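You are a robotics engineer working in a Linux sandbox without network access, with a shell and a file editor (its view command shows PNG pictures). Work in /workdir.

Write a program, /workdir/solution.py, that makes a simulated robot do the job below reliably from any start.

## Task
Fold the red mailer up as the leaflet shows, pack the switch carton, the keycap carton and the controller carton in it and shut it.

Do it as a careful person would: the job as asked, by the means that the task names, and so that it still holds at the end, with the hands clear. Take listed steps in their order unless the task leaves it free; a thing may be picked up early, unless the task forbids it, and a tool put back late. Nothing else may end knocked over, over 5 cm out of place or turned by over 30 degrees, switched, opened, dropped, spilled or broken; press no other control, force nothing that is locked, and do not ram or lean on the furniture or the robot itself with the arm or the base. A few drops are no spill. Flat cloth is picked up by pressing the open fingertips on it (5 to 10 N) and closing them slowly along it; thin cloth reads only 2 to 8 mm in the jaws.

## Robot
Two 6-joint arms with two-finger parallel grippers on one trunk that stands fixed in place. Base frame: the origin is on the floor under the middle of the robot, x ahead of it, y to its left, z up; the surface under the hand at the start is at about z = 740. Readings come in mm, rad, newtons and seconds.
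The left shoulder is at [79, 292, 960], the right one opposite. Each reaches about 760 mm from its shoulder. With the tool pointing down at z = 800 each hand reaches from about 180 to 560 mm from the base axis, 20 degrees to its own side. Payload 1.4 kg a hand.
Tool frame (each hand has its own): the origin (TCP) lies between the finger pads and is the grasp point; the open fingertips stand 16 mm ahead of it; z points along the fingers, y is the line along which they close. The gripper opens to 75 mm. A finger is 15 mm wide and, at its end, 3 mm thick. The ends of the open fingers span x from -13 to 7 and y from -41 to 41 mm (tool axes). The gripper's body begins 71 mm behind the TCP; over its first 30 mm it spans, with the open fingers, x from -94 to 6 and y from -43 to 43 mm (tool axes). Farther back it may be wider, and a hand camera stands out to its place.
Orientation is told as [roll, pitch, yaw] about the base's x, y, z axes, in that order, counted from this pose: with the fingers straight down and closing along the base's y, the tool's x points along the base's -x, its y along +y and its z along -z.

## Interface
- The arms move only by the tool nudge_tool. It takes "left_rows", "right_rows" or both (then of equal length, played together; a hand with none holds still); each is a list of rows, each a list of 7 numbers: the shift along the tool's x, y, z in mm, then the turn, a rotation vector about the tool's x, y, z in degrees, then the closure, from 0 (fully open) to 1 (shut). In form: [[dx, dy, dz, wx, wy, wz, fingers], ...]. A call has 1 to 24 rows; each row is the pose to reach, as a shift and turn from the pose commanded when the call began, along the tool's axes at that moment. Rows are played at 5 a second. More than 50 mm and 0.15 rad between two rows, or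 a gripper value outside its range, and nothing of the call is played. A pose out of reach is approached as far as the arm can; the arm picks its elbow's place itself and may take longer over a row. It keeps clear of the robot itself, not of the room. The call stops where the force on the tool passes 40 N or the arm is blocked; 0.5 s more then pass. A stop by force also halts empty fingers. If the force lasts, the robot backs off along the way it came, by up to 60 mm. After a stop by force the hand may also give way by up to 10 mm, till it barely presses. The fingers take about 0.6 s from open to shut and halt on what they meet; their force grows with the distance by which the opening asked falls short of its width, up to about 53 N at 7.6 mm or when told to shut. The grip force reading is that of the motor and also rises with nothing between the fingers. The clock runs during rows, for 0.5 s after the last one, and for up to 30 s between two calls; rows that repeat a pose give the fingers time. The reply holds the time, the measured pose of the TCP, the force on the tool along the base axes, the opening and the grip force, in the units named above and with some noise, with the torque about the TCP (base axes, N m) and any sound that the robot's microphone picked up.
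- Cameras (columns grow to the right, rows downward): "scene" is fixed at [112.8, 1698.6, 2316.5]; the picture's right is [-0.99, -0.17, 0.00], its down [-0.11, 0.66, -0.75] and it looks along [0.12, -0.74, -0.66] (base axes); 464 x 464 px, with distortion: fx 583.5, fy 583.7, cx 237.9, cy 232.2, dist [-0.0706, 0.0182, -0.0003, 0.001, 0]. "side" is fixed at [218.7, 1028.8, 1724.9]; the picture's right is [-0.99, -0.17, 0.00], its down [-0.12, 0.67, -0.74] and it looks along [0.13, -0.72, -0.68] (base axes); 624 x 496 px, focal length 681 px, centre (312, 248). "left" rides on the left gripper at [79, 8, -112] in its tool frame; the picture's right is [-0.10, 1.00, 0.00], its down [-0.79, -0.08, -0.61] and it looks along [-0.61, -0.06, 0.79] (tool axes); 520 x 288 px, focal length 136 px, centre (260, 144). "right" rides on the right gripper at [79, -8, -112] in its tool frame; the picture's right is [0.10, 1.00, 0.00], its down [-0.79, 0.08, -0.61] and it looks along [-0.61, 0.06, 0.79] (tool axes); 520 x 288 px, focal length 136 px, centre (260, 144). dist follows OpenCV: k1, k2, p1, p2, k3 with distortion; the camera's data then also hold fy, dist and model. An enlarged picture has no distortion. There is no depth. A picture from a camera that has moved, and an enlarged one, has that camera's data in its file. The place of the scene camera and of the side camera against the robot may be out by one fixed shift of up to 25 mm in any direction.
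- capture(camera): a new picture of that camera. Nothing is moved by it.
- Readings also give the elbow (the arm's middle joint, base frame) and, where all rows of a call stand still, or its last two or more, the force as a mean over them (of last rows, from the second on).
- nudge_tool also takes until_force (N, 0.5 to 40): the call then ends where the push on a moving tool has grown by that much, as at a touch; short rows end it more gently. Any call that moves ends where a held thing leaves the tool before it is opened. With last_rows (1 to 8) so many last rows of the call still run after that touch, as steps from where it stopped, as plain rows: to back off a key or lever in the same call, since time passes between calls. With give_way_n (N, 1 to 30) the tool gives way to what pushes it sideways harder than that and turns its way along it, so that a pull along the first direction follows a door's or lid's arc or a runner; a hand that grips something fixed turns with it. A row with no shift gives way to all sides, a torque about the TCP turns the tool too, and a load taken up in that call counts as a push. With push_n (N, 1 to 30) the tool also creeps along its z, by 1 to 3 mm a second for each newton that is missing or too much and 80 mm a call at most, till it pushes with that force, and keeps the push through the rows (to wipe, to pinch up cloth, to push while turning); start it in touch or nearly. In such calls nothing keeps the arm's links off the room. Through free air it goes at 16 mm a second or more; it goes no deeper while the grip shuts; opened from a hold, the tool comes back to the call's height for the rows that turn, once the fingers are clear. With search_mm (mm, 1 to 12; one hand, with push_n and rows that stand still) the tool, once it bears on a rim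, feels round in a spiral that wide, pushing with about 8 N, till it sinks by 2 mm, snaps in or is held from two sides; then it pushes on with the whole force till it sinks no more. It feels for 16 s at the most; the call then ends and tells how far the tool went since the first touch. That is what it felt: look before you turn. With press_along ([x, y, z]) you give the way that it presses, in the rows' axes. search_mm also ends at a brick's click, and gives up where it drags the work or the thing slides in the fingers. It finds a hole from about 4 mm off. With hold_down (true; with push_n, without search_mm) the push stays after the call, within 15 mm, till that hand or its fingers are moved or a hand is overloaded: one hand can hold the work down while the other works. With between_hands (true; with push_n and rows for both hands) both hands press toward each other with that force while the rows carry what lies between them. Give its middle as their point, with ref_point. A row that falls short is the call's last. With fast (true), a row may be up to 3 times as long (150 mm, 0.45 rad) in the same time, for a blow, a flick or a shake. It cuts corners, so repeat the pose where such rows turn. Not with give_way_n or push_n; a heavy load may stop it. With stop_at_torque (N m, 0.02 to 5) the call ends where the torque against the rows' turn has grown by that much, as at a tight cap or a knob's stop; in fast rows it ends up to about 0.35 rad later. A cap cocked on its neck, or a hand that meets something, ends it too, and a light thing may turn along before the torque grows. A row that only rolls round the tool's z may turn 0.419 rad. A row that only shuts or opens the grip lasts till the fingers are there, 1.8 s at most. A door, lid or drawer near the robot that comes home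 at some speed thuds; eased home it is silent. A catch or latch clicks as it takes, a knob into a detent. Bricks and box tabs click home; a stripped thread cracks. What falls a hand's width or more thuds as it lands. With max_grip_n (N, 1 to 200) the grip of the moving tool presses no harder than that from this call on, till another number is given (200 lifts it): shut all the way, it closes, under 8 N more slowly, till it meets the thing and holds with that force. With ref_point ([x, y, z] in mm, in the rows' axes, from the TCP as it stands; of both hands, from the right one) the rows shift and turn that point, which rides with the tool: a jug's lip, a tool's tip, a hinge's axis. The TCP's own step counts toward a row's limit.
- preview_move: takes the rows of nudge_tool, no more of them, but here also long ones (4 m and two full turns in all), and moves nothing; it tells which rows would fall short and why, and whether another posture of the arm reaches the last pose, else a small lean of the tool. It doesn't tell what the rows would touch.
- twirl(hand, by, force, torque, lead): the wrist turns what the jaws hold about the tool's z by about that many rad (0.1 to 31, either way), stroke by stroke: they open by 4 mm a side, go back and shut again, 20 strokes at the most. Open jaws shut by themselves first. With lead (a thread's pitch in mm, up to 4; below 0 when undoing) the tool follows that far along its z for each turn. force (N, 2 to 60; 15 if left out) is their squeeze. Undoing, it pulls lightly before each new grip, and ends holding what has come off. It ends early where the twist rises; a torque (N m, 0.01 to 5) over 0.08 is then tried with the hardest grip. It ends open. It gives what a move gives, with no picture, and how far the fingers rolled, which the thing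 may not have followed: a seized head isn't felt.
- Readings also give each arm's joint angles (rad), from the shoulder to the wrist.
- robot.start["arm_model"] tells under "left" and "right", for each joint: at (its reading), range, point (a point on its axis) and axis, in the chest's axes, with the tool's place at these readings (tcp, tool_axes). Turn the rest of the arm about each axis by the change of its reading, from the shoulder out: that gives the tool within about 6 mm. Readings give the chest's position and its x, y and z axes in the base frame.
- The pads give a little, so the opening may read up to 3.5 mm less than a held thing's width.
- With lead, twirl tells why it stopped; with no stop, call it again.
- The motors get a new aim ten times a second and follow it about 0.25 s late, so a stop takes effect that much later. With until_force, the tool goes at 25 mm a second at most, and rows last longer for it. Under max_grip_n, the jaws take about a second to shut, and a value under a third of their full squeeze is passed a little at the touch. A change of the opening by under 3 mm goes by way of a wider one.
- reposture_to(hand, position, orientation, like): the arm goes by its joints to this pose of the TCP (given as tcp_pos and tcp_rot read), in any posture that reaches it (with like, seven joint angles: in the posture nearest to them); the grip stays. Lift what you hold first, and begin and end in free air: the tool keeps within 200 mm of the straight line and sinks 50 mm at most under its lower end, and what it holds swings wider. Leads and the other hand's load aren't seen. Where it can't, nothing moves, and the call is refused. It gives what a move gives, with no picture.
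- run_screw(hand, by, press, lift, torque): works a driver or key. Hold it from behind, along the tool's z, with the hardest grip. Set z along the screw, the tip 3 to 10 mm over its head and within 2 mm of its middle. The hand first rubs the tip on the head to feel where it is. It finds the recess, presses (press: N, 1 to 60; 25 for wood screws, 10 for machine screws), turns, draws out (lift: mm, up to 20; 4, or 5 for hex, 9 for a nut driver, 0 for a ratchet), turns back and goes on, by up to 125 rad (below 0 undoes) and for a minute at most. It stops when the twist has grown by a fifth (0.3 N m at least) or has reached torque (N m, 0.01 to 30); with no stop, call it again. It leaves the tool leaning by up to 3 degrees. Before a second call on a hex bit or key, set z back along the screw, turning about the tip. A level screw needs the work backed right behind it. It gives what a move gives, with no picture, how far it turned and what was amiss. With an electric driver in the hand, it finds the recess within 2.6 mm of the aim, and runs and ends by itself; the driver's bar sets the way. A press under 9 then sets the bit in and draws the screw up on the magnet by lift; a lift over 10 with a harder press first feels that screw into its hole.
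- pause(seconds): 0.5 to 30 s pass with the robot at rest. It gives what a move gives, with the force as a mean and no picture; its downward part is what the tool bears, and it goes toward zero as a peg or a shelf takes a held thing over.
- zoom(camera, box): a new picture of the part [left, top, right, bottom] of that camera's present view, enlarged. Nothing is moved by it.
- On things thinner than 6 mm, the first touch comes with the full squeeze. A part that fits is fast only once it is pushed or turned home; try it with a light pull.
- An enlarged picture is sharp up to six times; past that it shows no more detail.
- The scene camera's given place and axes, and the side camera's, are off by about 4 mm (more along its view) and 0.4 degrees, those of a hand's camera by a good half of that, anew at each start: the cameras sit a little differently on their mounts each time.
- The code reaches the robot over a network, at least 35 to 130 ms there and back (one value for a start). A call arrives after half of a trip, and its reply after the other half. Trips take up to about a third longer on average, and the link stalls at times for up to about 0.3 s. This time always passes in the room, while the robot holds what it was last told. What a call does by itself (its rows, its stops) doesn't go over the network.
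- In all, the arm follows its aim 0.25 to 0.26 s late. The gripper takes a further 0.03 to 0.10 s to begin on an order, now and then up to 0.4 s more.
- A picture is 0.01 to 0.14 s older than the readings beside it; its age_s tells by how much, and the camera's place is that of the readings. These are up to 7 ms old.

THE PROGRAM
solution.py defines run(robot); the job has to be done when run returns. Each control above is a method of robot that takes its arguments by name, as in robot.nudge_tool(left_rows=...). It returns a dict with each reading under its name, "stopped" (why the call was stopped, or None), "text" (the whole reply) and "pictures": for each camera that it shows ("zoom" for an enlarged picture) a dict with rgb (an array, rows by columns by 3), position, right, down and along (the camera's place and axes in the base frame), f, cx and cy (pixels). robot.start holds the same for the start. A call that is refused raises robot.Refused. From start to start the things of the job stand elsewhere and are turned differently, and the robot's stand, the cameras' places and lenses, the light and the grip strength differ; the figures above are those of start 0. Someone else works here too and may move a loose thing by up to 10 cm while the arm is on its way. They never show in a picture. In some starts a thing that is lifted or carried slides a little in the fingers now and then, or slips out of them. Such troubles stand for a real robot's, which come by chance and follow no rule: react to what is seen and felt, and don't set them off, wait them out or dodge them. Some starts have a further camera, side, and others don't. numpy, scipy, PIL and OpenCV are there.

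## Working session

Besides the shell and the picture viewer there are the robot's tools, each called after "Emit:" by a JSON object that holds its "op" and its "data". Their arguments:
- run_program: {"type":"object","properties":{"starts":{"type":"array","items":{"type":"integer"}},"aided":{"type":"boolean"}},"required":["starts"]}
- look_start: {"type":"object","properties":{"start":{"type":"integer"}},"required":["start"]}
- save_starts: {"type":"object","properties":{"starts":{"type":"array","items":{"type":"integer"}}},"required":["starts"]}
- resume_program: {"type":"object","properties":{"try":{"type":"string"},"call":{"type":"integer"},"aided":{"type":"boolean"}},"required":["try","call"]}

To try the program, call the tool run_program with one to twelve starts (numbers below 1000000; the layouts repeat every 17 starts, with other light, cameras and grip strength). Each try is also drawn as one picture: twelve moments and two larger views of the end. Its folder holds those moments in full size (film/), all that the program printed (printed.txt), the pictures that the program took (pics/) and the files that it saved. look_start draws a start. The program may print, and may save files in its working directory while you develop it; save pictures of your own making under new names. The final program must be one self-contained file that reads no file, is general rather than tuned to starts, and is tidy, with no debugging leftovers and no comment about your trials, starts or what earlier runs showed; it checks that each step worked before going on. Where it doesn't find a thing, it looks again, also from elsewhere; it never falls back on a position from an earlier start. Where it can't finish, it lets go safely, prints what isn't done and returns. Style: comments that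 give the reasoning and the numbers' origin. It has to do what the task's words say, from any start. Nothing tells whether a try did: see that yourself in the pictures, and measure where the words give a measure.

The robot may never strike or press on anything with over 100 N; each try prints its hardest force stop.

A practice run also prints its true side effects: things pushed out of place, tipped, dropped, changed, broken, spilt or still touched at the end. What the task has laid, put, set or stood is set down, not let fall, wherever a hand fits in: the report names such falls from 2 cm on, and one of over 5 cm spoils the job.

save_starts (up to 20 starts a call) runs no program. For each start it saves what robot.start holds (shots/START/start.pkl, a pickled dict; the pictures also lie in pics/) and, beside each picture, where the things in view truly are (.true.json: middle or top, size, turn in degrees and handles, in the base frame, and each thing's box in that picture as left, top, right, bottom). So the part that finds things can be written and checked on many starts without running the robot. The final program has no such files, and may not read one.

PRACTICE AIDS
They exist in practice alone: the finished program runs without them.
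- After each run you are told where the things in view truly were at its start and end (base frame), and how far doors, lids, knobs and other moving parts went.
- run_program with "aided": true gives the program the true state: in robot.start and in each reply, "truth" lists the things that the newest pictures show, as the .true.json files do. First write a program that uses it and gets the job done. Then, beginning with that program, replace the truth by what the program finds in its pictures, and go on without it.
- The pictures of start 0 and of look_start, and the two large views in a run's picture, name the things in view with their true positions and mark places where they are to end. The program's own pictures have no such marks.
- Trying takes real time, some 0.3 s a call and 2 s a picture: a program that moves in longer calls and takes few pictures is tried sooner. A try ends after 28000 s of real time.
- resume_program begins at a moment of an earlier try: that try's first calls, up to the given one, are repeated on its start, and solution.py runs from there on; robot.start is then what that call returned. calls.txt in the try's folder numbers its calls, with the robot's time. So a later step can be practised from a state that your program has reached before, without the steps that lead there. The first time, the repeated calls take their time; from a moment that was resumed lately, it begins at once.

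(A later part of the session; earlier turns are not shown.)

```bash
cd /workdir; cat src/a_base.py src/b_arm.py
```

```text
"""Fold the red mailer, pack the three cartons in it and shut it.

The mailer is a roll-end tray with a hinged lid. The program keeps a model of it (its place on the
table and the angle of every crease), fits that model to the pictures of the two hand cameras before
and after each step, and repeats a step whose result it does not see. The arms are soft, so every
waypoint names the force that the finger is to exert there and the command is laid beyond the
waypoint by as much as the joints give under that force.

Units are mm, N and N mm; angles are degrees, except joint angles and rotation vectors (rad).
"""
from collections import namedtuple
from contextlib import suppress
from copy import copy
from functools import partial
from itertools import product

import cv2
import numpy as np
from scipy.optimize import least_squares
from scipy.spatial.transform import Rotation

HANDS = ('left', 'right')
OTHER = {'left': 'right', 'right': 'left'}
SIDE = {'left': -1, 'right': 1}
TABLE = 740.0
ZERO = np.zeros(3)


class Trouble(Exception):
    """A move or a step did not go as planned."""


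# ---------------------------------------------------------------------------------------- geometry

def sin(degrees):
    return np.sin(np.radians(degrees))


def cos(degrees):
    return np.cos(np.radians(degrees))


def unit(v):
    return np.asarray(v, float) / np.linalg.norm(v)


def rotation(vector):
    return cv2.Rodrigues(np.asarray(vector, float))[0]


def rotation_vector(R):
    return Rotation.from_matrix(R).as_rotvec()


def rx(degrees):
    return rotation([np.radians(degrees), 0, 0])


def ry(degrees):
    return rotation([0, np.radians(degrees), 0])


def rz(degrees):
    return rotation([0, 0, np.radians(degrees)])


def pose(place=ZERO, R=np.eye(3)):
    T = np.eye(4)
    T[:3, :3], T[:3, 3] = R, place
    return T


def inv(T):
    return pose(-T[:3, :3].T @ T[:3, 3], T[:3, :3].T)


def apply(T, points):
    return np.asarray(points, float) @ T[:3, :3].T + T[:3, 3]


def about(point, R):
    """The turn R about an axis through a point."""
    return pose(point - R @ point, R)


def twist(x):
    return pose(x[:3], rotation(x[3:]))


def difference(A, B):
    """Shift and rotation vector that lead from pose B to pose A."""
    return np.r_[A[:3, 3] - B[:3, 3], rotation_vector(A[:3, :3] @ B[:3, :3].T)]


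def blend(A, B, share):
    step = share * difference(B, A)
    return pose(A[:3, 3] + step[:3], rotation(step[3:]) @ A[:3, :3])


def on_table(x, y, yaw):
    return pose([x, y, TABLE], rz(yaw))


def yaw_of(T):
    return np.degrees(np.arctan2(T[1, 0], T[0, 0]))


def wrapped(degrees):
    return (degrees + 180) % 360 - 180


def near(A, B, shift, turn):
    """Whether two poses on the table differ by less than a shift and a turn."""
    return np.linalg.norm((A - B)[:2, 3]) < shift and abs(wrapped(yaw_of(A) - yaw_of(B))) < turn


# -------------------------------------------------------------------------------------------- arms

TOOL_DOWN = np.diag([-1.0, 1.0, -1.0])      # the attitude from which the readings count
TIP = np.array([1.0, 0.0, 16.0])            # middle of the shut fingers' flat end, tool frame
FULL_GAP = 75.0
JOINTS = [0, 1, 3, 4, 5, 6]                 # the third joint of the readings never moves
# Measured on the arms: how far friction leaves each joint behind its command (rad), and the
# joints' spring rates (N m per rad).
STICK = np.array([0.003, 0.0065, 0.005, 0.004, 0.004, 0.004])
SPRING = np.array([80.0, 80.0, 80.0, 10.0, 10.0, 10.0])
# An arm's errors, as their usual value and spread: for each joint an offset, a bend per N m of
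# weight and a backlash; then the tool's pose on the wrist and the arm's pose on the trunk.
ERROR_MEAN = np.r_[np.zeros(6), 0, 0.001, 0, 0.006, 0.006, 0, 0, 0, 0, [0.001] * 3, np.zeros(12)]
ERROR_SPREAD = np.r_[np.radians([0.5, 0.7, 0.7, 1.4, 1.4, 1.4]), 0.0005, 0.001, 0.001, 0.004, 0.004, 0.003,
                     [0.001] * 6, [0.7] * 3, np.radians([0.25] * 3), [2.0] * 3, np.radians([0.7, 0.7, 0.2])]
BACKLASH_TORQUE = np.array([1, 1, 1, 0.05, 0.03, 0.01])     # N m that take a joint's play up


def read_pose(reply, hand):
    return pose(reply[hand + '_tcp_pos'], Rotation.from_euler('xyz', reply[hand + '_tcp_rot']).as_matrix() @ TOOL_DOWN)


def camera_pose(picture):
    axes = np.c_[picture['right'], picture['down'], picture['along']]
    return pose(picture['position'], Rotation.from_matrix(axes).as_matrix())


class Chain:
    """The joints of one arm as robot.start describes them."""

    def __init__(self, model, chest):
        self.at = np.array(model['at'])[JOINTS]
        self.low, self.high = np.array(model['range'])[JOINTS].T
        self.points = np.array(model['point'])[JOINTS] + chest
        self.axes = np.array([unit(a) for a in np.array(model['axis'])[JOINTS]])
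        self.tool = pose(model['tcp'] + chest, Rotation.from_matrix(np.transpose(model['tool_axes'])).as_matrix())

    def forward(self, q):
        """The tool's pose, its Jacobian and the places of the joints."""
        R, shift, places, axes = np.eye(3), ZERO, np.zeros((6, 3)), np.zeros((6, 3))
        for i in range(6):
            places[i], axes[i] = R @ self.points[i] + shift, R @ self.axes[i]
            R = R @ rotation(self.axes[i] * (q[i] - self.at[i]))
            shift = places[i] - R @ self.points[i]
        T = pose(shift, R) @ self.tool
        return T, np.r_[np.cross(axes, T[:3, 3] - places).T, axes.T], places

    def inverse(self, T, q):
        """The joint angles near q for a tool pose, and by how much they miss it (1 rad as 200 mm)."""
        weight = np.array([1, 1, 1, 200, 200, 200.0])
        for _ in range(40):
            reached, J, _ = self.forward(q)
            miss, J = difference(T, reached) * weight, J * weight[:, None]
            if np.linalg.norm(miss) < 0.05:
                break
            step = np.linalg.solve(J.T @ J + 25 * np.eye(6), J.T @ miss)
            q = np.clip(q + step * min(1, 0.4 / np.abs(step).max()), self.low, self.high)
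        return q, np.linalg.norm(miss)


class Arm:
    """Where a soft arm truly is for its readings, and what to command to bring it somewhere."""

    def __init__(self, hand, start):
        self.chain = Chain(start['arm_model'][hand], np.array(start['chest position']))
        self.errors = ERROR_MEAN
        self.q = self.chain.at
        self.camera = inv(read_pose(start, hand)) @ camera_pose(start['pictures'][hand])
        self.gap = FULL_GAP
        self.settle(read_pose(start, hand))

    def settle(self, command):
        """Take the present pose as the aim, as the robot does after a stop."""
        self.command, self.aim, self.load = command, self.true_pose(), np.zeros(6)
        self.q_aim, self.trailing = self.q, np.zeros(6)

    def weight_torque(self, q):
        """N m on each joint, for upper arm, forearm, wrist and gripper of 1.5, 1, 0.8 and 0.9 kg."""
        T, J, at = self.chain.forward(q)
        links = ((1, 1.5, (at[1] + at[2]) / 2), (2, 1.0, (at[2] + at[3]) / 2),
                 (3, 0.8, at[4]), (5, 0.9, (2 * at[5] + T[:3, 3]) / 3))
        return np.array([sum(kg * np.cross(middle - at[i], [0, 0, -0.00981]) @ J[3:, i]
                             for joint, kg, middle in links if joint >= i) for i in range(6)])

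    @staticmethod
    def bend(errors, torque):
        return errors[:6] + errors[6:12] * torque + errors[12:18] * np.tanh(torque / BACKLASH_TORQUE)

    def mount(self, errors):
        return pose(self.chain.points[0]) @ twist(errors[24:]) @ pose(-self.chain.points[0])

    def pose_with(self, errors, q, torque):
        return self.mount(errors) @ self.chain.forward(q + self.bend(errors, torque))[0] @ twist(errors[18:24])

    def true_pose(self, q=None):
        q = self.q if q is None else q
        return self.pose_with(self.errors, q, self.weight_torque(q))

    def tip(self):
        return apply(self.true_pose(), TIP)

    def readings_for(self, T, guess):
        wanted = inv(self.mount(self.errors)) @ T @ inv(twist(self.errors[18:24]))
        q, miss = self.chain.inverse(wanted, guess + self.errors[:6])
        return q - self.bend(self.errors, self.weight_torque(q)), miss

    def plan(self, T, load):
        """The command that brings the tool truly to T while it exerts a force and a moment at TIP."""
        q, miss = self.readings_for(T, self.q_aim)
        if miss > 2:
            raise Trouble('a pose is out of reach')
        tool, J, _ = self.chain.forward(q)
        at_tip = np.r_[J[:3] + np.cross(J[3:].T, tool[:3, :3] @ TIP).T, J[3:]]
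        self.trailing = np.clip(self.trailing + (q - self.q_aim) / 0.004, -1, 1)
        self.aim, self.load, self.q_aim = T, load, q
        self.command = self.chain.forward(q + at_tip.T @ load / 1000 / SPRING + STICK * self.trailing)[0]
        return self.command


# A waypoint: the tool's point `part` goes to `place` with the attitude `turn` and exerts `force`
# there; `gap` is the opening (None: as before) and `also` holds further pairs of force and part.
# Waypoints are written for the right hand in the mailer's frame and mirrored for the left hand.
Way = namedtuple('Way', 'place turn force part gap also', defaults=(ZERO, TIP, None, ()))
Row = namedtuple('Row', 'pose load gap')
# The frame of a mailer that lies square in front of the robot, with its origin under the trunk.
AHEAD = on_table(0, 0, -90)


def held(lean=0, pitch=0, yaw=0):
    """The right hand's attitude. All 0: fingers down, their wide back toward the lid, closing along u.

    lean tips the wrist outward, pitch tips it toward the robot, yaw turns the fingers' back inward.
    """
    return ry(lean) @ rx(pitch) @ rz(yaw) @ np.array([[0, -1, 0], [-1, 0, 0], [0, 0, -1.0]])


def shifted(way, shift, force=ZERO):
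    return way._replace(place=np.add(way.place, shift), force=force, also=())


def stretched(rows, count):
    """The same rows, some of them repeated, so that there are `count` of them."""
    return [rows[((i + 1) * len(rows) - 1) // count] for i in range(count)]


class Rig:
    """The robot, and what is known of the things in front of it."""

    def __init__(self, robot):
        self.robot = robot
        self.arm = {hand: Arm(hand, robot.start) for hand in HANDS}
        self.box = AHEAD        # the mailer's frame
        self.fold = {}          # crease angles; those not named are flat
        self.cartons = {}       # name -> pose of each carton that is not packed yet
        self.doubted = []       # places where a carton was sought in vain
        self.brought = set()    # the cartons that have been carried over the tray
        self.pressed = set()    # the side walls that have been pressed home
        self.carrying = None    # how the carton in the fingers was taken
        self.shots = []         # the pictures of the last look
        self.clicked = False
        self.read(robot.start)

    def read(self, reply):
        if 'left_tcp_pos' in reply:
            self.reply = reply
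            for hand, arm in self.arm.items():
                arm.q = np.array(reply[hand + '_joint angles'])[JOINTS]
        self.clicked |= 'click' in reply['text']
        return reply

    def call(self, control, **arguments):
        try:
            return self.read(getattr(self.robot, control)(**arguments))
        except self.robot.Refused as refusal:
            raise Trouble(f'{control} was refused: {refusal}') from refusal

    def width(self, hand):
        return self.reply[hand + '_gripper_width']

    def lag(self, hand):
        """How far the fingertips stay behind their aim, along the axes of that hand's waypoints."""
        return (apply(self.arm[hand].aim, TIP) - self.arm[hand].tip()) @ self.box[:3, :3] * [SIDE[hand], 1, 1]

    def resolve(self, hand, way, frame=None):
        """A waypoint as the TCP's pose in the base frame and the force and moment at TIP."""
        frame = self.box if frame is None else frame
        M, Y = frame[:3, :3] @ np.diag([SIDE[hand], 1, 1]), np.diag([1, SIDE[hand], 1])
        R = M @ way.turn @ Y
        load = sum(np.r_[M @ force, np.cross(R @ Y @ (part - TIP), M @ force)]
                   for force, part in ((way.force, way.part), *way.also))
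        return Row(pose(frame[:3, 3] + M @ way.place - R @ Y @ way.part, R), load, way.gap)

    def legs(self, hand, ways, frame=None):
        """For each waypoint the rows that lead to it: 35 mm, 0.11 rad, 3 N or 12 mm of opening a row."""
        arm = self.arm[hand]
        last, legs = Row(arm.aim, arm.load, arm.gap), []
        for way in ways:
            goal = way if isinstance(way, Row) else self.resolve(hand, way, frame)
            goal = goal._replace(gap=last.gap if goal.gap is None else goal.gap)
            step = difference(goal.pose, last.pose)
            effort = np.linalg.norm((goal.load - last.load) * [1, 1, 0.6, 0.005, 0.005, 0.005])
            count = int(np.ceil(max(1, np.linalg.norm(step[:3]) / 35 + effort / 3,
                                    np.linalg.norm(step[3:]) / 0.11 + effort / 4, abs(goal.gap - last.gap) / 12)))
            legs.append([Row(blend(last.pose, goal.pose, s), last.load + s * (goal.load - last.load),
                             last.gap + s * (goal.gap - last.gap)) for s in np.arange(1, count + 1) / count])
            last = goal
        return legs

    def move(self, hand, *ways, **options):
        self.move_both({hand: ways}, **options)

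    def mirror(self, *ways, **options):
        self.move_both({hand: ways for hand in HANDS}, **options)

    def move_both(self, ways, frame=None, in_step=False, **options):
        """Each hand follows its waypoints; in step, they pass each pair of them at the same moment."""
        legs = {hand: self.legs(hand, ways[hand], frame) for hand in ways}
        if in_step:
            counts = [max(map(len, pair)) for pair in zip(*legs.values())]
            legs = {hand: [stretched(leg, count) for leg, count in zip(legs[hand], counts)] for hand in legs}
        self.play({hand: sum(legs[hand], []) for hand in legs}, **options)

    def swing(self, hand, way, frame=None):
        """Go through free air by the joints; near the end of the reach a straight line may leave it."""
        arm, goal = self.arm[hand], self.resolve(hand, way, frame)
        turns = arm.readings_for(goal.pose, arm.chain.at)[0] - arm.q_aim
        shares = np.linspace(0, 1, 2 + int(np.abs(turns).max() / 0.1))[1:-1]
        self.move(hand, *[goal._replace(pose=arm.true_pose(arm.q_aim + s * turns)) for s in shares], goal, goal)

    def grip(self, hands, gap, force=200, rows=4):
        """Set the opening where the hands stand; the squeeze stays limited to `force` from here on."""
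        paths = {hand: [Row(self.arm[hand].aim, self.arm[hand].load, gap)] * rows for hand in hands}
        self.play(paths, max_grip_n=force)

    def play(self, paths, **options):
        """Send rows to the robot. They are all planned first, so nothing moves if one is out of reach."""
        arms = {hand: copy(self.arm[hand]) for hand in paths}
        steps = []
        for i in range(max(map(len, paths.values()))):
            rows = {hand: path[min(i, len(path) - 1)] for hand, path in paths.items()}
            before = {hand: arm.command for hand, arm in arms.items()}
            jumps = np.array([difference(arm.plan(*rows[hand][:2]), before[hand]) for hand, arm in arms.items()])
            parts = 1 + int((np.linalg.norm(jumps.reshape(-1, 2, 3), axis=2) / [49, 0.147]).max())    # a row's limits
            steps += [{hand: (blend(before[hand], arm.command, (k + 1) / parts), rows[hand].gap)
                       for hand, arm in arms.items()} for k in range(parts)]
        for first in range(0, len(steps), 24):
            self.send(steps[first:first + 24], options)
        for hand, arm in arms.items():
            arm.q, arm.gap = self.arm[hand].q, paths[hand][-1].gap
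            self.arm[hand] = arm

    def send(self, steps, options):
        arguments = {}
        for hand in steps[0]:
            moves = [(inv(self.arm[hand].command) @ step[hand][0], step[hand][1]) for step in steps]
            arguments[hand + '_rows'] = [np.r_[T[:3, 3], np.degrees(rotation_vector(T[:3, :3])),
                                               np.clip(1 - gap / FULL_GAP, 0, 1)].tolist() for T, gap in moves]
        reply = self.call('nudge_tool', **arguments, **options)
        for hand, (command, gap) in steps[-1].items():
            self.arm[hand].command, self.arm[hand].gap = command, gap
        if reply['stopped'] or 'out of reach' in reply['text']:
            for hand, arm in self.arm.items():
                arm.settle(read_pose(reply, hand))
            raise Trouble(reply['stopped'] or 'a hand fell short of its pose')

    def resync(self, hand):
        """Rows count from the robot's own command, which a stop leaves some millimetres from the
        readings. A move to an absolute pose makes that command known again."""
        command = self.arm[hand].command
        self.call('reposture_to', hand=hand, position=command[:3, 3].tolist(),
                  orientation=Rotation.from_matrix(command[:3, :3] @ TOOL_DOWN).as_euler('xyz').tolist(),
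                  like=list(self.reply[hand + '_joint angles']))

    def wait(self, seconds):
        self.call('pause', seconds=seconds)

    def shot(self, hand, box=None):
        """A picture from a hand's camera, or an enlarged part of it."""
        if box is None:
            picture = self.call('capture', camera=hand)['pictures'][hand]
        else:
            picture = self.call('zoom', camera=hand, box=box)['pictures']['zoom']
        return Shot(picture, self.arm[hand].true_pose() @ self.arm[hand].camera)
```

```bash
cd /workdir; cat src/c_model.py src/d_see.py src/e_cal.py
```

```text
# -------------------------------------------------------------------------------------- the mailer
# The mailer's frame: origin on the table under the middle of the base, u to the right, v toward
# the lid, z up. The outlines are those of the flat blank, measured in pictures of it.

CARD = 3.0      # thickness; the creases lie in the middle of it
# A panel hangs on its parent by a crease through `at`, square to the direction `out`.
Panel = namedtuple('Panel', 'parent at out outline')


def panels():
    def symmetric(half):
        return half + [(-u, v) for u, v in half[::-1]]

    def flipped(points, along_u, along_v=1):
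        return [(u * along_u, v * along_v) for u, v in points][::along_u * along_v]

    table = {
        'base': (None, None, None, symmetric([(93, -51.5), (93, 51.5)])),
        'front': ('base', (0, -51.5), (0, -1),
                  symmetric([(0, -98.6), (5.6, -100), (9.6, -104), (11, -109.4), (90, -109.4), (90, -51.5)])),
        'back': ('base', (0, 51.5), (0, 1), symmetric([(90, 51.5), (90, 110)])),
        'lid': ('back', (0, 110), (0, 1), symmetric([(82.3, 110), (82.3, 209.6)])),
        'tuck': ('lid', (0, 209.6), (0, 1),
                 symmetric([(77.3, 209.6), (77.3, 240), (75.6, 248.3), (70.8, 255.3), (63.8, 259.9), (55.5, 261.6)]))}
    outer = [(93, -51.5), (99, -53), (151.3, -53), (151.3, 53), (99, 53), (93, 51.5)]
    top = [(151.3, -48.9), (158.1, -48.7), (158.1, 48.7), (151.3, 48.9)]
    inner = [(158.1, -48.7), (214, -45.5), (214, 45.5), (158.1, 48.7)]
    ear = [(90, 55), (133, 55), (137.4, 59.3), (137.4, 91.7), (112.8, 105.9), (90, 107.4)]
    wing = [(82.3, 113.4), (90.4, 114.2), (97.5, 117.3), (104.9, 122.4), (115, 132.1), (123, 142.5), (131, 155),
            (131, 186), (82.3, 203.2)]
    for hand, s in SIDE.items():
        for name, parent, u, outline in (('outer', 'base', 93, flipped(outer, s)),
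                                         ('top', hand + ' outer', 151.3, flipped(top, s)),
                                         ('inner', hand + ' top', 158.1, flipped(inner, s)),
                                         ('front ear', 'front', 90, flipped(ear, s, -1)),
                                         ('back ear', 'back', 90, flipped(ear, s)),
                                         ('wing', 'lid', 82.3, flipped(wing, s))):
            table[f'{hand} {name}'] = (parent, (u * s, 0), (s, 0), outline)
    return {name: Panel(*entry[:3], np.array([(u, v, 0.0) for u, v in entry[3]])) for name, entry in table.items()}


PANELS = panels()


def crease(name):
    """A point of a crease and its axis, in the flat blank."""
    panel = PANELS[name]
    return np.array([*panel.at, CARD / 2]), np.array([panel.out[1], -panel.out[0], 0.0])


def panel_poses(fold):
    """For each panel, what takes its points from the flat blank to the folded mailer."""
    poses = {'base': np.eye(4)}
    for name, panel in list(PANELS.items())[1:]:
        point, axis = crease(name)
        poses[name] = poses[panel.parent] @ about(point, rotation(axis * np.radians(fold.get(name, 0))))
    return poses


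def carried_by(name):
    return [name] + [moved for child, panel in PANELS.items() if panel.parent == name for moved in carried_by(child)]


def rim_points(spacing=4):
    """Points along all outlines: the number of their panel, their place and the outward direction."""
    points = []
    for index, panel in enumerate(PANELS.values()):
        for a, b in zip(panel.outline, np.roll(panel.outline, -1, 0)):
            count = int(np.linalg.norm(b - a) / spacing)
            points += [(index, a + (b - a) * (i + 0.5) / count, np.cross(unit(b - a), [0, 0, 1])) for i in range(count)]
    return map(np.array, zip(*points))


RIM_PANEL, RIM, RIM_OUT = rim_points()
RIM_MOVED_BY = {name: np.isin(np.array(list(PANELS))[RIM_PANEL], carried_by(name)) for name in PANELS}


def place_rim(poses, points):
    T = np.array(list(poses))[RIM_PANEL]
    return np.einsum('nij,nj->ni', T[:, :3, :3], points) + T[:, :3, 3]


# ------------------------------------------------------------------------------ seeing the mailer

class Shot:
    """A picture, the pose of its camera, and which of its pixels show the red card."""

    def __init__(self, picture, camera):
        self.lens = {key: picture[key] for key in ('f', 'fy', 'cx', 'cy', 'dist') if key in picture}
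        self.rgb, self.camera = picture['rgb'].astype('f4'), camera
        self.size = np.array(self.rgb.shape[1::-1])
        R, G, B = cv2.GaussianBlur(self.rgb, (0, 0), 0.6).transpose(2, 0, 1)
        # Ratios of colours hold in any light. The black fingers are neither card nor background:
        # they may hide either, and background has to be brighter than the card's green to count.
        self.card = (R - G > 0.38 * R) & (R - G > 10) & (B > 0.6 * G) & (B < 1.6 * G + 5)
        self.background = (R - G < 0.25 * R) & (G > 1.15 * (np.median(G[self.card]) if self.card.any() else 40))
        self.vote = self.card.astype('f4') - self.background

    def pixel(self, X):
        """Where points in the camera's frame lie in the picture."""
        x, y = np.moveaxis(X[..., :2] / np.maximum(X[..., 2:], 1e-3), -1, 0)
        lens = self.lens
        if 'dist' in lens:
            k1, k2, p1, p2, k3 = lens['dist']
            r = np.minimum(x * x + y * y, 6)
            x, y = x * k + 2 * p1 * x * y + p2 * (r + 2 * x * x), y * k + p1 * (r + 2 * y * y) + 2 * p2 * x * y
        return np.stack([x * lens['f'] + lens['cx'], y * lens.get('fy', lens['f']) + lens['cy']], -1) - 0.5

    def at(self, image, points):
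        """An image's values at a two-dimensional array of points in the base frame."""
        return sample(image, self.pixel(apply(inv(self.camera), points)))


def sample(image, xy):
    """An image's values between its pixels; 0 outside of it."""
    return cv2.remap(image.astype('f4'), np.clip(xy, -9, 9999).astype('f4'), None, cv2.INTER_LINEAR)


def seen_faces(view, fold):
    """The panels' poses in a camera, each moved to the face of the card that the camera sees."""
    poses = [view @ T for T in panel_poses(fold).values()]
    return [T @ pose([0, 0, CARD * (-T[:3, 2] @ T[:3, 3] > CARD / 2)]) for T in poses]


def silhouette(shot, faces):
    mask = np.zeros(shot.card.shape, 'u1')
    X = place_rim(faces, RIM)
    xy = np.round(shot.pixel(X).clip(-9999, 9999) * 16).astype('i4')
    for index in np.unique(RIM_PANEL[X[:, 2] > 10]):
        cv2.fillPoly(mask, [xy[(RIM_PANEL == index) & (X[:, 2] > 10)]], 1, shift=4)
    return cv2.morphologyEx(mask, cv2.MORPH_CLOSE, np.ones((3, 3), 'u1'))


def overlap(shots, box, fold):
    """Card pixels that the model covers less the background pixels that it covers."""
    return sum(shot.vote[silhouette(shot, seen_faces(inv(shot.camera) @ box, fold)) > 0].sum() for shot in shots)


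def mismatch(shots, box, fold):
    """The share of the mailer's picture that the model gets wrong by more than a pixel or two."""
    wrong = area = 0
    for shot in shots:
        mask = silhouette(shot, seen_faces(inv(shot.camera) @ box, fold))
        # Cut edges, print on the lid and cartons in the tray are gaps in the red, and no mismatch.
        margin = np.ones((5, 5), 'u1')
        bridged = cv2.morphologyEx(shot.card.astype('u1'), cv2.MORPH_CLOSE, margin)
        outlines = cv2.findContours(bridged, cv2.RETR_EXTERNAL, cv2.CHAIN_APPROX_SIMPLE)[0]
        filled = cv2.drawContours(np.zeros_like(mask), outlines, -1, 1, -1)
        patches = cv2.connectedComponents(filled)[1]
        card = np.isin(patches, patches[(mask & filled) > 0])
        wrong += (card & ~cv2.dilate(mask, margin).astype(bool)).sum()
        wrong += (shot.background & ~card & cv2.erode(mask, margin).astype(bool)).sum()
        area += (card & (mask > 0)).sum()
    return (wrong + 50) / (area + 50)


def search_box(shots, box, fold, span, turn):
    """The pose within a span (mm) and a turn of `box` that puts most of the model's points on card."""
    points = place_rim(panel_poses(fold).values(), RIM - np.resize([3, 12, 22], (len(RIM), 1)) * RIM_OUT)[::5]
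    x, y, yaw = *box[:2, 3], yaw_of(box)
    step, swing = min(20, span / 3), min(8, turn / 2)
    for _ in range(3):
        shifts = np.array([(x + dx, y + dy, TABLE) for dx, dy in product(np.arange(-span, span + 0.1, step), repeat=2)])
        yaws = yaw + np.arange(-turn, turn + 0.1, swing)
        votes = [cv2.GaussianBlur(shot.vote, (0, 0), 0.5 + step / 6) for shot in shots]
        scores = np.array([sum(shot.at(vote, shifts[:, None] + points @ rz(angle).T).sum(1)
                               for shot, vote in zip(shots, votes)) for angle in yaws])
        best_yaw, best_shift = np.unravel_index(scores.argmax(), scores.shape)
        x, y, yaw = *shifts[best_shift, :2], yaws[best_yaw]
        span, turn, step, swing = step, swing, step / 3, swing / 3
    return on_table(x, y, yaw)


def edge_offsets(shot, view, fold, reach):
    """The model's outline points: their numbers, places in the camera, picture normals, and how many
    pixels farther out the edge of the card is seen."""
    faces = seen_faces(view, fold)
    X = place_rim(faces, RIM)
    xy = shot.pixel(X)
    along = shot.pixel(place_rim(faces, RIM + np.cross(RIM_OUT, [0, 0, 1]))) - xy
    outward = shot.pixel(place_rim(faces, RIM + RIM_OUT)) - xy
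    normal = along[:, ::-1] * [1, -1] / (np.linalg.norm(along, axis=1)[:, None] + 1e-9)
    normal *= np.sign((normal * outward).sum(1))[:, None]
    # Only such points count as have the model on one side of them and nothing of it on the other.
    across = xy[:, None] + np.array([-4, -2, 2, 3.5, 5, 7])[:, None] * normal[:, None]
    inside = sample(silhouette(shot, faces), across) > 0.5
    used = np.flatnonzero((X[:, 2] > 20) & (xy > 3).all(1) & (xy < shot.size - 4).all(1)
                          & inside[:, :2].all(1) & ~inside[:, 2:].any(1))
    if not len(used):
        return used, X[used], normal[used], np.zeros(0)
    # Along each normal, in half pixels: the steepest fall of redness with card before it and
    # background behind it, nearer ones preferred.
    offsets = np.arange(-reach - 6, reach + 8.1, 0.5)
    line = xy[used, None] + offsets[:, None] * normal[used, None]
    red = sample(shot.rgb[..., 0] - shot.rgb[..., 1], line)
    card, background = sample(shot.card, line) > 0.5, sample(shot.background, line) > 0.5
    k = np.arange(12, len(offsets) - 16)
    fall = red[:, k - 2] + red[:, k - 1] - red[:, k + 1] - red[:, k + 2]
    is_edge = card[:, k - 5] & ~card[:, k + 5] & (background[:, k + 8] | background[:, k + 15])
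    score = fall * is_edge * (1 - 0.5 * np.abs(offsets[k]) / reach)
    around = np.clip(score.argmax(1)[:, None] + np.arange(-3, 4), 0, len(k) - 1)
    fall = np.take_along_axis(fall, around, 1)
    weight = np.maximum(fall - 0.3 * fall[:, 3:4], 0)
    found = (weight * offsets[k][around]).sum(1) / (weight.sum(1) + 1e-9)
    good = score.max(1) > 5
    return used[good], X[used[good]], normal[used[good]], found[good]


Fit = namedtuple('Fit', 'box fold cameras points scatter covariance')


def fit_edges(shots, box, fold, doubt, box_doubt=(50, 0.5), camera_doubt=(0.7, 0.003), reaches=(10, 6, 4, 3, 2, 2)):
    """Fit the model's outline to the card's edges. `doubt` names creases and how far each may be
    off; the other two tell that (mm, rad) for the mailer's pose and for the cameras."""
    fold, cameras = {**dict.fromkeys(doubt, 0.0), **fold}, [shot.camera for shot in shots]
    own = 3 + len(doubt)
    spread = np.r_[box_doubt[0], box_doubt, np.radians(list(doubt.values())),
                   np.tile(np.repeat(camera_doubt, 3), len(shots))]
    total = np.zeros(len(spread))
    for reach in reaches:
        poses, slopes, offsets = panel_poses(fold), [], []
        for i, (shot, camera) in enumerate(zip(shots, cameras)):
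            view = inv(camera) @ box
            used, X, normal, found = edge_offsets(shot, view, fold, reach)
            per_mm = shot.lens['f'] * np.c_[normal / X[:, 2:], -(normal * X[:, :2]).sum(1) / X[:, 2] ** 2]
            J = np.zeros((len(used), len(spread)))
            J[:, :2] = per_mm @ view[:3, :2]
            J[:, 2] = (np.cross(view[:3, 2], X - view[:3, 3]) * per_mm).sum(1)
            for j, name in enumerate(doubt):
                (point, axis), T = crease(name), view @ poses[name]
                swept = np.cross(T[:3, :3] @ axis, X - apply(T, point))
                J[:, 3 + j] = (swept * per_mm).sum(1) * RIM_MOVED_BY[name][used]
            J[:, own + 6 * i:own + 6 * i + 6] = -np.c_[per_mm, np.cross(X, per_mm)]
            slopes.append(J)
            offsets.append(found)
        J, found = np.vstack(slopes), np.concatenate(offsets)
        if len(found) < 20:
            return Fit(box, fold, cameras, 0, np.inf, np.diag(spread ** 2))
        step = np.zeros(len(spread))
        for tolerance in (reach, reach / 2, reach / 4, max(0.3, reach / 6)):      # false edges lose weight
            weight = 4 / reach ** 2 / (1 + ((found - J @ step) / tolerance) ** 2)
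            covariance = np.linalg.inv(J.T @ (J * weight[:, None]) + np.diag(spread ** -2))
            step = covariance @ (J.T @ (weight * found) - total / spread ** 2)
        total += step
        box = box @ pose([*step[:2], 0], rotation([0, 0, step[2]]))
        fold.update({name: fold[name] + np.degrees(turn) for name, turn in zip(doubt, step[3:])})
        cameras = [camera @ twist(step[own + 6 * i:own + 6 * i + 6]) for i, camera in enumerate(cameras)]
    left = np.abs(found - J @ step)
    return Fit(box, fold, cameras, int((left < 1).sum()), np.median(left), covariance)


# ------------------------------------------------------------------------------------- calibration
# The readings are off by some millimetres and degrees, and folding needs about a millimetre. The
# flat blank is a large target of known shape: seen from several postures it gives each arm's errors.

# (u, x, z) of the fingertips and (lean, pitch, yaw): postures like those of the work itself.
CALIBRATION_VIEWS = (((150, 300, 110), (10, 0, 20)), ((140, 270, 80), (30, 0, 90)), ((150, 390, 70), (35, 17, 90)),
                     ((190, 440, 110), (60, 0, 80)), ((170, 410, 60), (52, 26, 0)), ((170, 380, 70), (40, 0, -55)),
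                     ((150, 470, 80), (8, 28, -10)), ((240, 380, 150), (10, 15, 0)))
ANYWHERE = on_table(360, 0, 0), {}, 200, 180      # a search for the flat blank over all that the hands reach
FINGER_CORNERS = np.array([[7.3, -38.6, 13], [7.3, 38.6, 13]])      # the open fingers' topmost points in a picture


def centre_camera(rig, hand):
    """Correct the camera's place on the hand by where it sees the open fingertips."""
    arm, shot = rig.arm[hand], rig.shot(hand, [205, 105, 315, 165])
    red = cv2.GaussianBlur(shot.rgb[..., 0], (0, 0), 1)     # table and card are both bright in red

    def expected(shift):
        return shot.pixel(apply(inv(arm.camera), FINGER_CORNERS + shift))

    seen = []
    for x, y in expected(ZERO).astype(int):
        left, top = max(0, x - 45), max(0, y - 45)
        window = red[top:y + 60, left:x + 45]
        dark = window < (np.median(window[:12]) + np.percentile(window[-30:], 15)) / 2
        count, labels, sizes, _ = cv2.connectedComponentsWithStats(dark.astype('u1'))
        if count < 2:
            return False
        rows, columns = np.nonzero(labels == 1 + sizes[1:, cv2.CC_STAT_AREA].argmax())
        seen.append([left + columns[rows <= rows.min() + 3].mean(), top + rows.min() - 0.5])
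    fit = least_squares(lambda shift: (expected(shift) - seen).ravel(), ZERO)
    if np.abs(fit.x).max() > 8 or np.abs(fit.fun).max() > 4:
        return False
    arm.camera = pose(-fit.x) @ arm.camera
    return True


# The arm's readings and weight torques, the camera's pose against the blank, and what turns an error
# of that pose into multiples of its spread.
View = namedtuple('View', 'hand q torque camera weight')


def view_blank(rig, hand):
    """See the flat blank where it was last seen or else anywhere before the robot. None if it fails."""
    arm, shot = rig.arm[hand], rig.shot(hand)
    read = shot.camera
    for search in ((rig.box, {}, 30, 8), ANYWHERE):
        shot.camera = read
        guess = search_box([shot], *search)
        fit = fit_edges([shot], guess, {}, {}, (0.01, 1e-5), (30, 0.1), (24, 16, 12, 8, 5, 3, 2, 2, 2))
        shot.camera = fit.cameras[0]
        if fit.points > 60 and fit.scatter < 0.3 and mismatch([shot], fit.box, {}) < 0.04:
            rig.box = guess
            # On top of the fit's own spread, an arm repeats itself to 0.5 mm and 0.002 rad.
            covariance = fit.covariance[3:, 3:] + np.diag(np.repeat([0.5, 0.002], 3) ** 2)
            return View(hand, arm.q, arm.weight_torque(arm.q), inv(fit.box) @ shot.camera,
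                        np.linalg.inv(np.linalg.cholesky(covariance)))
    return None


def solve_errors(rig, views):
    """Fit both arms' errors and the blank's pose to the views; tell how far each view is off."""
    count = len(ERROR_MEAN)

    def unpack(x):
        errors = {hand: ERROR_MEAN + ERROR_SPREAD * x[i * count:(i + 1) * count] for i, hand in enumerate(HANDS)}
        return errors, rig.box @ pose([*x[-3:-1], 0], rz(x[-1]))

    def misses(x):
        errors, box = unpack(x)
        cameras = [rig.arm[v.hand].pose_with(errors[v.hand], v.q, v.torque) @ rig.arm[v.hand].camera for v in views]
        return np.concatenate([x[:-3]] + [view.weight @ difference(inv(box @ view.camera) @ camera, np.eye(4))
                                          for view, camera in zip(views, cameras)])

    fit = least_squares(misses, np.zeros(2 * count + 3), method='lm', ftol=1e-3)
    return (*unpack(fit.x), np.linalg.norm(fit.fun[2 * count:].reshape(-1, 6), axis=1))


def calibrate(rig):
    """Find the flat blank and, from it, the errors of both arms."""
    views, centred = [], set()
    rig.box = search_box([rig.shot(hand) for hand in HANDS], *ANYWHERE)
    rig.mirror(Way((200, 300, 190), held(), gap=FULL_GAP), frame=AHEAD)
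    for place, attitude in CALIBRATION_VIEWS:
        way = Way(place, held(*attitude))
        rig.move_both({hand: [way._replace(gap=0 if hand in centred else FULL_GAP), way] for hand in HANDS}, AHEAD)
        centred |= {hand for hand in HANDS if hand not in centred and centre_camera(rig, hand)}
        views += filter(None, [view_blank(rig, hand) for hand in HANDS])
    # Views that disagree with the rest are dropped one by one.
    while len(centred) == 2 and all(sum(view.hand == hand for view in views) >= 6 for hand in HANDS):
        errors, box, off = solve_errors(rig, views)
        if off.max() < 5:
            rig.box = box
            for hand, arm in rig.arm.items():
                arm.errors = errors[hand]
                arm.aim = arm.true_pose(arm.q_aim)
            return
        views.pop(off.argmax())
    raise Trouble('the flat mailer was not seen well enough')
```

```bash
cd /workdir; cat src/f_look.py src/g_cartons.py
```

```text
# ------------------------------------------------------------------------- looking and common moves

# From beside the mailer the fingers hide nothing of it. From there, though, the front wall, its ears
# and the edge of a nearly shut lid stand before other card; from farther back they show against the table.
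BESIDE = Way((240, -20, 150), held(10, 15), gap=0)
FARTHER_BACK = Way((200, 90, 80), held(20, 0, 55), gap=0)
FINGER_END = np.array([[x, y, 16.0] for x in (-4, 6) for y in (-2.2, 2.2)])


def lookout_frame(rig):
    return on_table(np.clip(rig.box[0, 3], 310, 430), np.clip(rig.box[1, 3], -50, 50), -90)


def scan_creases(shots, box, fold, ranges):
    """Try each of the named creases through its range and keep the angle that covers the card best."""
    fold = dict(fold)
    for name, (low, high) in 2 * list(ranges.items()):
        angles = [fold.get(name, 0), *np.arange(low, high + 1, 8.0)]
        scores = np.array([overlap(shots, box, {**fold, name: angle}) for angle in angles])
        if scores.max() > scores[0] + 120:
            fold[name] = angles[scores.argmax()]
    return fold


def fit_mailer(shots, box, fold, ranges):
    """The mailer's pose and angles near the expected ones, or else within 12 cm; and their mismatch."""
    best = np.inf, box, fold
    doubt = {name: 8 if name in ranges else 2.5 for name in PANELS if name in ranges or fold.get(name, 0) > 3}
    for span, turn in ((24, 6), (120, 32)):
        fit = fit_edges(shots, search_box(shots, box, fold, span, turn), fold, doubt)
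        for _ in range(2):
            angles = scan_creases(shots, fit.box, fit.fold, ranges)
            if angles == fit.fold:
                break
            fit = fit_edges(shots, search_box(shots, fit.box, angles, 9, 3), angles, doubt)
        wrong = mismatch(shots, fit.box, fit.fold)
        if wrong < best[0]:
            best = wrong, fit.box, fit.fold
        if wrong < 0.02:
            break
    return best


def shots_from(rig, way, frame):
    rig.mirror(way, way, frame=frame)
    return [rig.shot(hand) for hand in HANDS]


def look(rig, ranges):
    """Stand back and bring the model up to date; `ranges` bounds the creases that may have changed."""
    frame = lookout_frame(rig)
    if 'back' in rig.fold:      # any jolt moves the standing lid
        ranges = {**{name: rig.fold.get(name, 0) + np.array([-16, 16]) for name in ('back', 'lid')}, **ranges}
    rig.shots = shots_from(rig, BESIDE, frame)
    if 'front' in ranges:
        rig.shots += shots_from(rig, FARTHER_BACK, frame)
        rig.mirror(BESIDE, frame=frame)
    wrong, box, fold = fit_mailer(rig.shots, rig.box, rig.fold, ranges)
    if wrong > 0.06:
        # Look again from above and let every crease that has been worked take any angle.
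        rig.shots += shots_from(rig, shifted(BESIDE, (-20, -30, 60)), frame)
        rig.mirror(BESIDE, frame=frame)
        every = {**dict.fromkeys(rig.fold, (0, 104)), **ranges}
        second = fit_mailer(rig.shots, box, fold, every)
        if second[0] < 0.6 * wrong:
            (wrong, box, fold), ranges = second, every
    if wrong > 0.15:
        raise Trouble('the mailer does not look as expected')
    rig.box = box
    rig.fold.update({name: fold[name] for name in ranges})


def withdraw(rig):
    """After a mishap: let go and back out along the fingers. The hand that pinches thin card
    goes last, so that the mailer does not come along with the other one."""
    for hand in sorted(HANDS, key=rig.width, reverse=True):
        gap = min(rig.width(hand) + 30, FULL_GAP) if rig.width(hand) > 1.5 else 0
        here = Row(rig.arm[hand].true_pose(), np.zeros(6), gap)
        for rows in ([here] * 4, [here._replace(pose=here.pose @ pose([0, 0, -80]))]):
            with suppress(Trouble):     # the swing below starts from wherever the hand has got to
                rig.move(hand, *rows, max_grip_n=200)
    for hand in HANDS:
        rig.swing(hand, BESIDE._replace(gap=None), lookout_frame(rig))
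        rig.resync(hand)


def on_panel(fold, name, point):
    return apply(panel_poses(fold)[name], point)


def sole(turn):
    """The lowest corner of the shut fingers."""
    return FINGER_END[(FINGER_END @ turn[2]).argmin()]


def land(place, turn, force, top=25):
    """Set the fingers down gently and press."""
    return ([Way(np.add(place, (0, 0, z)), turn, part=sole(turn), gap=0) for z in (top, 13, 7, 3.5)]
            + [Way(place, turn, (0, 0, -newtons), sole(turn)) for newtons in (min(force, 2), force)])


def pin(place, turn, force):
    """Come in from the side, over the walls, and hold the card down on the table."""
    over = [Way(np.add(place, shift), turn, gap=0) for shift in ((25, -10, 105), (8, -4, 45))]
    return over + land(place, turn, force)


def unpin(place, turn):
    away = [Way(np.add(place, shift), turn) for shift in ((0, 0, 8), (8, -4, 45), (25, -10, 105))]
    return [Way(place, turn, (0, 0, -2), sole(turn)), *away]


def sliding(place, turn, direction, press):
    """A fingertip that takes something along. It holds (0.75) only a little better than the table (0.5)."""
    return Way(place, turn, press * (0.52 * unit(direction + 1e-6) - [0, 0, 1]), sole(turn))


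def drag(rig, goal):
    """Slide the mailer toward a pose, by 40 degrees at most, under two fingertips."""
    start, press = rig.box, 8
    askew = wrapped(yaw_of(start) + 90)
    goal = blend(start, goal, 1 / max(1, np.ceil(abs(askew) / 40)))
    down, along, up = {}, {}, {}
    for hand in HANDS:
        mirrored = np.array([SIDE[hand], 1, 1])
        if abs(askew) > 50:
            # 95 mm from its middle the flat blank is whole all round; midway the hands stand side by side.
            spot = rz(np.copysign(20, askew) - askew) @ (mirrored * (95, 0, CARD))
        else:
            spot = mirrored * (180, 0, CARD)
        path = np.array([mirrored * apply(inv(AHEAD) @ blend(start, goal, s), spot) for s in np.linspace(0, 1, 9)])
        # Near the robot the wrist leans away from it, for the camera's sake; far from it, toward it.
        turn = held(15, np.interp(path[:, 1].min(), [230, 330, 420], [-16, 0, 12]))
        down[hand] = [Way(path[0] + [20, 0, 60], turn), *land(path[0], turn, press)]
        along[hand] = [sliding(b, turn, b - a, press) for a, b in zip(path, path[1:])]
        up[hand] = [Way(path[-1] + [0, 0, z], turn) for z in (0, 30)]
    rig.move_both(down, AHEAD)
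    rig.box = goal
    rig.move_both(along, AHEAD, in_step=True)
    rig.move_both(up, AHEAD)


# ------------------------------------------------------------------------------------- the cartons
# A carton's frame is laid like the mailer's: u across it, v along it.

SIZES = {'switch': (38, 80, 19), 'keycap': (40, 80, 16), 'controller': (32, 60, 16)}
# The hand's outermost points (camera, rails, motor) and the corner of the robot's own shelf, with room.
HAND_HULL = np.array([[107, 0, -122], [88, 0, -103], *product((-94, 6), (-43, 43), (-71, -94)), [-74, 0, -160]])
SHELF_X, SHELF_Z = 190, 862
SURVEY_VIEWS = (Way((380, 270, 170), held(), gap=0), Way((350, 480, 150), held(0, 15)),
                Way((240, 400, 170), held(10, 15)))
# Beside the work and clear of the hands, in easy reach for packing: (x, distance from the middle).
PARKING = list(product((480, 370, 425), (375, 425)))
LOW, HIGH = 26, 76      # how high a carton is carried over the other cartons and over the 62 mm walls
# How a carton is taken: `gap` is the opening on the way down, or 0 for a fingertip on its top.
Grip = namedtuple('Grip', 'hand name frame pitch gap')


def carton_pixels(shot, name, table):
    """Which pixels have a carton's colour, and which tell anything at all (black ones don't).

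    Blue against red, as a logarithm and counted from the table's own, is -1.3 for the yellow
    carton, 1.2 for the blue one and 0.2 for the white one."""
    R, G, B = (np.log(cv2.GaussianBlur(shot.rgb, (0, 0), 0.7) + 3) - table).transpose(2, 0, 1)
    own = {'switch': (B - R < -0.45) & (G - R > -0.4), 'keycap': B - R > 0.55,
           'controller': (B - R > 0.09) & (B - R < 0.5)}[name]
    known = np.maximum(R, B) > -0.85
    return own & known, known


def find_carton(shots, name, middle=(420, 0), reach=(300, 520), mm=2.5, doubted=()):
    """A carton's pose from its patch in a top view, or None; patches at `doubted` places come last.

    The view is laid at half the carton's height: a slanted look then widens the patch alike to both
    sides, by up to that height."""
    width, length, height = SIZES[name]
    x, y = np.meshgrid(*[centre + np.arange(-half, half, mm) for centre, half in zip(middle, reach)])
    points, votes = np.dstack([x, y, np.full_like(x, TABLE + height / 2)]), 0
    for shot in shots:
        bare = (shot.at(shot.background, points) > 0.9) & (x > 280) & (x < max(560, middle[0] + 60))
        if bare.sum() > 100:
            table = np.log(np.median(shot.at(shot.rgb, points)[bare], 0) + 3)
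            own, known = carton_pixels(shot, name, table)
            distance = np.linalg.norm(points - shot.camera[:3, 3], axis=2) / 300
            votes = votes + shot.at(2.0 * own - known, points) / distance ** 4
    patches = np.atleast_2d(votes > 0).astype('u1')
    for operation, span in ((cv2.MORPH_CLOSE, 8), (cv2.MORPH_OPEN, 5)):     # bridge the print, then drop specks
        patches = cv2.morphologyEx(patches, operation, np.ones((int(span / mm) | 1,) * 2, 'u1'))
    best, found = np.inf, None
    for outline in cv2.findContours(patches, cv2.RETR_EXTERNAL, cv2.CHAIN_APPROX_NONE)[0]:
        centre, sides, angle = cv2.minAreaRect(outline)
        if min(sides) > 2:
            place, size = np.array([x[0, 0], y[0, 0]]) + mm * np.array(centre), (np.sort(sides) + 1) * mm
            likely = np.clip(size, (width + 3, length + 3), (width + height, length + height))
            unlike = 1.5 * np.abs(np.log(size / likely)).sum() + 1 - cv2.contourArea(outline) / np.prod(sides)
            rank = unlike + sum(np.linalg.norm(place - other) < 30 for other in doubted)
            if unlike < 0.7 and rank < best:
                best, found = rank, on_table(*place, angle + 90 * (sides[0] > sides[1]))
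    return found


def survey(rig, names):
    """Look over the table from several places for these cartons. They are a little different each time."""
    aside = 20 * (len(rig.doubted) % 3 - 1)
    shots = [shot for way in SURVEY_VIEWS for shot in shots_from(rig, shifted(way, (aside, 0, aside)), AHEAD)]
    for name in names:
        carton = find_carton(shots, name, doubted=rig.doubted)
        if carton is not None:
            rig.cartons[name] = carton


def usable(rig, hand, way, frame, bend=0.7):
    """Whether a waypoint keeps the hand off the shelf, the joints off their limits and the elbow bent.
    A bend of 0.7 rad leaves 30 mm of reach to spare: a carton seen from near may lie a little elsewhere."""
    arm, T = rig.arm[hand], rig.resolve(hand, way, frame).pose
    hull = apply(T, HAND_HULL)
    if ((hull[:, 0] < SHELF_X) & (hull[:, 2] < SHELF_Z)).any():
        return False
    q, miss = arm.readings_for(T, arm.chain.at)
    return miss < 1 and np.minimum(q - arm.chain.low, arm.chain.high - q).min() > 0.1 and q[2] > bend


def grip_on(pitch, lean=0, above=0, gap=None):
    """The fingers across a carton, their ends 4 mm over the table. Pitched fingers are set back so
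    that they cross the middle of its sides; leaning ones are raised for the lower finger's sake."""
    return Way((0, -26 * sin(pitch), 4 + 22 * sin(abs(lean)) + above), held(lean, pitch), gap=gap)


def choose_grip(rig, name, carton, pitches):
    """The first way in which a hand can take a carton or else lay a fingertip on it, or None.

    Closing fingers turn a carton square to themselves, so they may come 20 degrees askew.
    A fingertip that is pitched by more than 37 degrees has too little hold on it.
    """
    hand = 'left' if carton[1, 3] > 0 else 'right'
    ends = sorted((carton, carton @ pose(R=rz(180))), key=lambda frame: -frame[0, 1])
    grips = [Grip(hand, name, end @ pose(R=rz(skew)), pitch, min(SIZES[name][0] + 24 + 0.6 * abs(skew), FULL_GAP))
             for skew, pitch, end in product((0, -20, 20), pitches, ends)]
    touches = [Grip(hand, name, on_table(*carton[:2, 3], -90), pitch, 0) for pitch in (-16, 0, 25, 37)]
    for bend, grip in product((0.7, 0.35), grips + touches):
        ways = [grip_on(grip.pitch, 0, z) if grip.gap else Way((0, 0, 10 + z), held(0, grip.pitch)) for z in (60, 0)]
        if all(usable(rig, hand, way, grip.frame, bend) for way in ways):
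            return grip
    return None


def slide_nearer(rig, grip):
    """Slide a carton under a fingertip, by up to 10 cm, toward where it can be taken whichever way it lies."""
    carton, turn = rig.cartons[grip.name], held(0, grip.pitch)
    frame, top = on_table(*carton[:2, 3], -90), np.array([0, 0, SIZES[grip.name][2]])
    way = np.array([375 - abs(carton[1, 3]), 440 - carton[0, 3], 0])
    way *= min(1, 100 / np.linalg.norm(way))
    stroke = [sliding(top + share * way, turn, way, 5) for share in np.linspace(0.2, 1, 5)]
    rig.move(grip.hand, *land(top, turn, 5), *stroke, Way(top + way, turn), Way(top + way + [0, 0, 45], turn),
             frame=frame)
    rig.cartons[grip.name] = pose(frame[:3, :3] @ (way * [SIDE[grip.hand], 1, 1])) @ carton


def look_closely(rig, name, pitches):
    """Hover over a carton and see it from near. Tell the grip, or None if it does not lie as expected."""
    carton = rig.cartons.pop(name)
    grip = choose_grip(rig, name, carton, pitches)
    if grip:
        rig.swing(grip.hand, grip_on(grip.pitch, 0, 60, FULL_GAP), grip.frame)
        seen = find_carton([rig.shot(grip.hand, [160, 10, 360, 170])], name, carton[:2, 3], (90, 90), 1)
        if seen is not None:
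            rig.cartons[name] = seen = seen @ pose(R=rz(180 * (seen[:3, 0] @ carton[:3, 0] < 0)))
            return grip._replace(frame=seen @ inv(carton) @ grip.frame) if near(seen, carton, 25, 15) else None
    rig.doubted.append(carton[:2, 3])
    return None


def pick(rig, name, pitches):
    """Take a carton up, with a close look just before."""
    for _ in range(8):
        if name not in rig.cartons:
            survey(rig, [name])
        grip = name in rig.cartons and look_closely(rig, name, pitches)
        if grip and not grip.gap:
            slide_nearer(rig, grip)
        elif grip:
            hand, _, frame, pitch, gap = grip
            rig.move(hand, *[grip_on(pitch, 0, above, gap) for above in (28, 12, 0, 0)], frame=frame)
            rig.grip([hand], 0, 20)
            if 12 < rig.width(hand) < SIZES[name][0] + 6:
                rig.carrying = grip
                rig.move(hand, grip_on(pitch, 0, LOW), frame=frame)
                return grip
            rig.grip([hand], FULL_GAP)
            rig.move(hand, grip_on(pitch, 0, 60), frame=frame)
    raise Trouble(f'the {name} carton could not be found and picked up')


def check_held(rig):
    if rig.width(rig.carrying.hand) < 12:
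        raise Trouble(f'the {rig.carrying.name} carton slipped out')


def set_down(rig, spot):
    hand, name, _, pitch, _ = rig.carrying
    rig.move(hand, *[grip_on(pitch, 0, above) for above in (LOW, 8, 1, 0)], frame=spot)
    check_held(rig)
    rig.grip([hand], rig.width(hand) + 16)
    rig.cartons[name], rig.carrying = spot, None
    rig.move(hand, grip_on(pitch, 0, 30), grip_on(pitch, 0, 60), frame=spot)


def put_back(rig):
    """After a mishap with a carton: set it down where it was taken or, if it is lost, forget where that was."""
    hand, name, frame, pitch, _ = rig.carrying
    try:
        rig.grip([hand], 0, 20)     # a stop halts the fingers, so they may stand open round nothing
        check_held(rig)
        rise = pose([0, 0, max(0, TABLE + HIGH + 4 - rig.arm[hand].tip()[2])])
        rig.move(hand, Row(rise @ rig.arm[hand].true_pose(), np.zeros(6), None), grip_on(pitch, 0, HIGH), frame=frame)
        rig.resync(hand)
        set_down(rig, frame)
    except Trouble as trouble:
        print(f'While putting the {name} carton back: {trouble}')
        del rig.cartons[name]
        rig.carrying = None


def footprint(name, carton):
    width, length, _ = SIZES[name]
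    return apply(carton, [(u * width, v * length, 0) for u, v in product((-0.5, 0, 0.5), np.linspace(-0.5, 0.5, 5))])


def parked(rig, name):
    carton = rig.cartons.get(name, AHEAD)
    return 355 < carton[0, 3] < 500 and 360 < abs(carton[1, 3]) < 440 and abs(carton[0, 1]) > cos(20)


def park(rig, name):
    """Move a carton out of the way of the folding, to the first place that leaves room for the fingers."""
    hand, _, _, pitch, _ = pick(rig, name, (0, 12, 25, 37, 46))     # any flatter, the camera would meet the table
    others = np.vstack([apply(rig.box, place_rim(panel_poses(rig.fold).values(), RIM))]
                       + [footprint(other, carton) for other, carton in rig.cartons.items() if other != name])

    def room(spot):
        gaps = np.linalg.norm(footprint(name, spot)[:, None, :2] - others[:, :2], axis=2)
        return min(gaps.min(), 25) if usable(rig, hand, grip_on(pitch, 0, 60), spot) else -1

    set_down(rig, max((on_table(x, -SIDE[hand] * y, -90) for x, y in PARKING), key=room))
```

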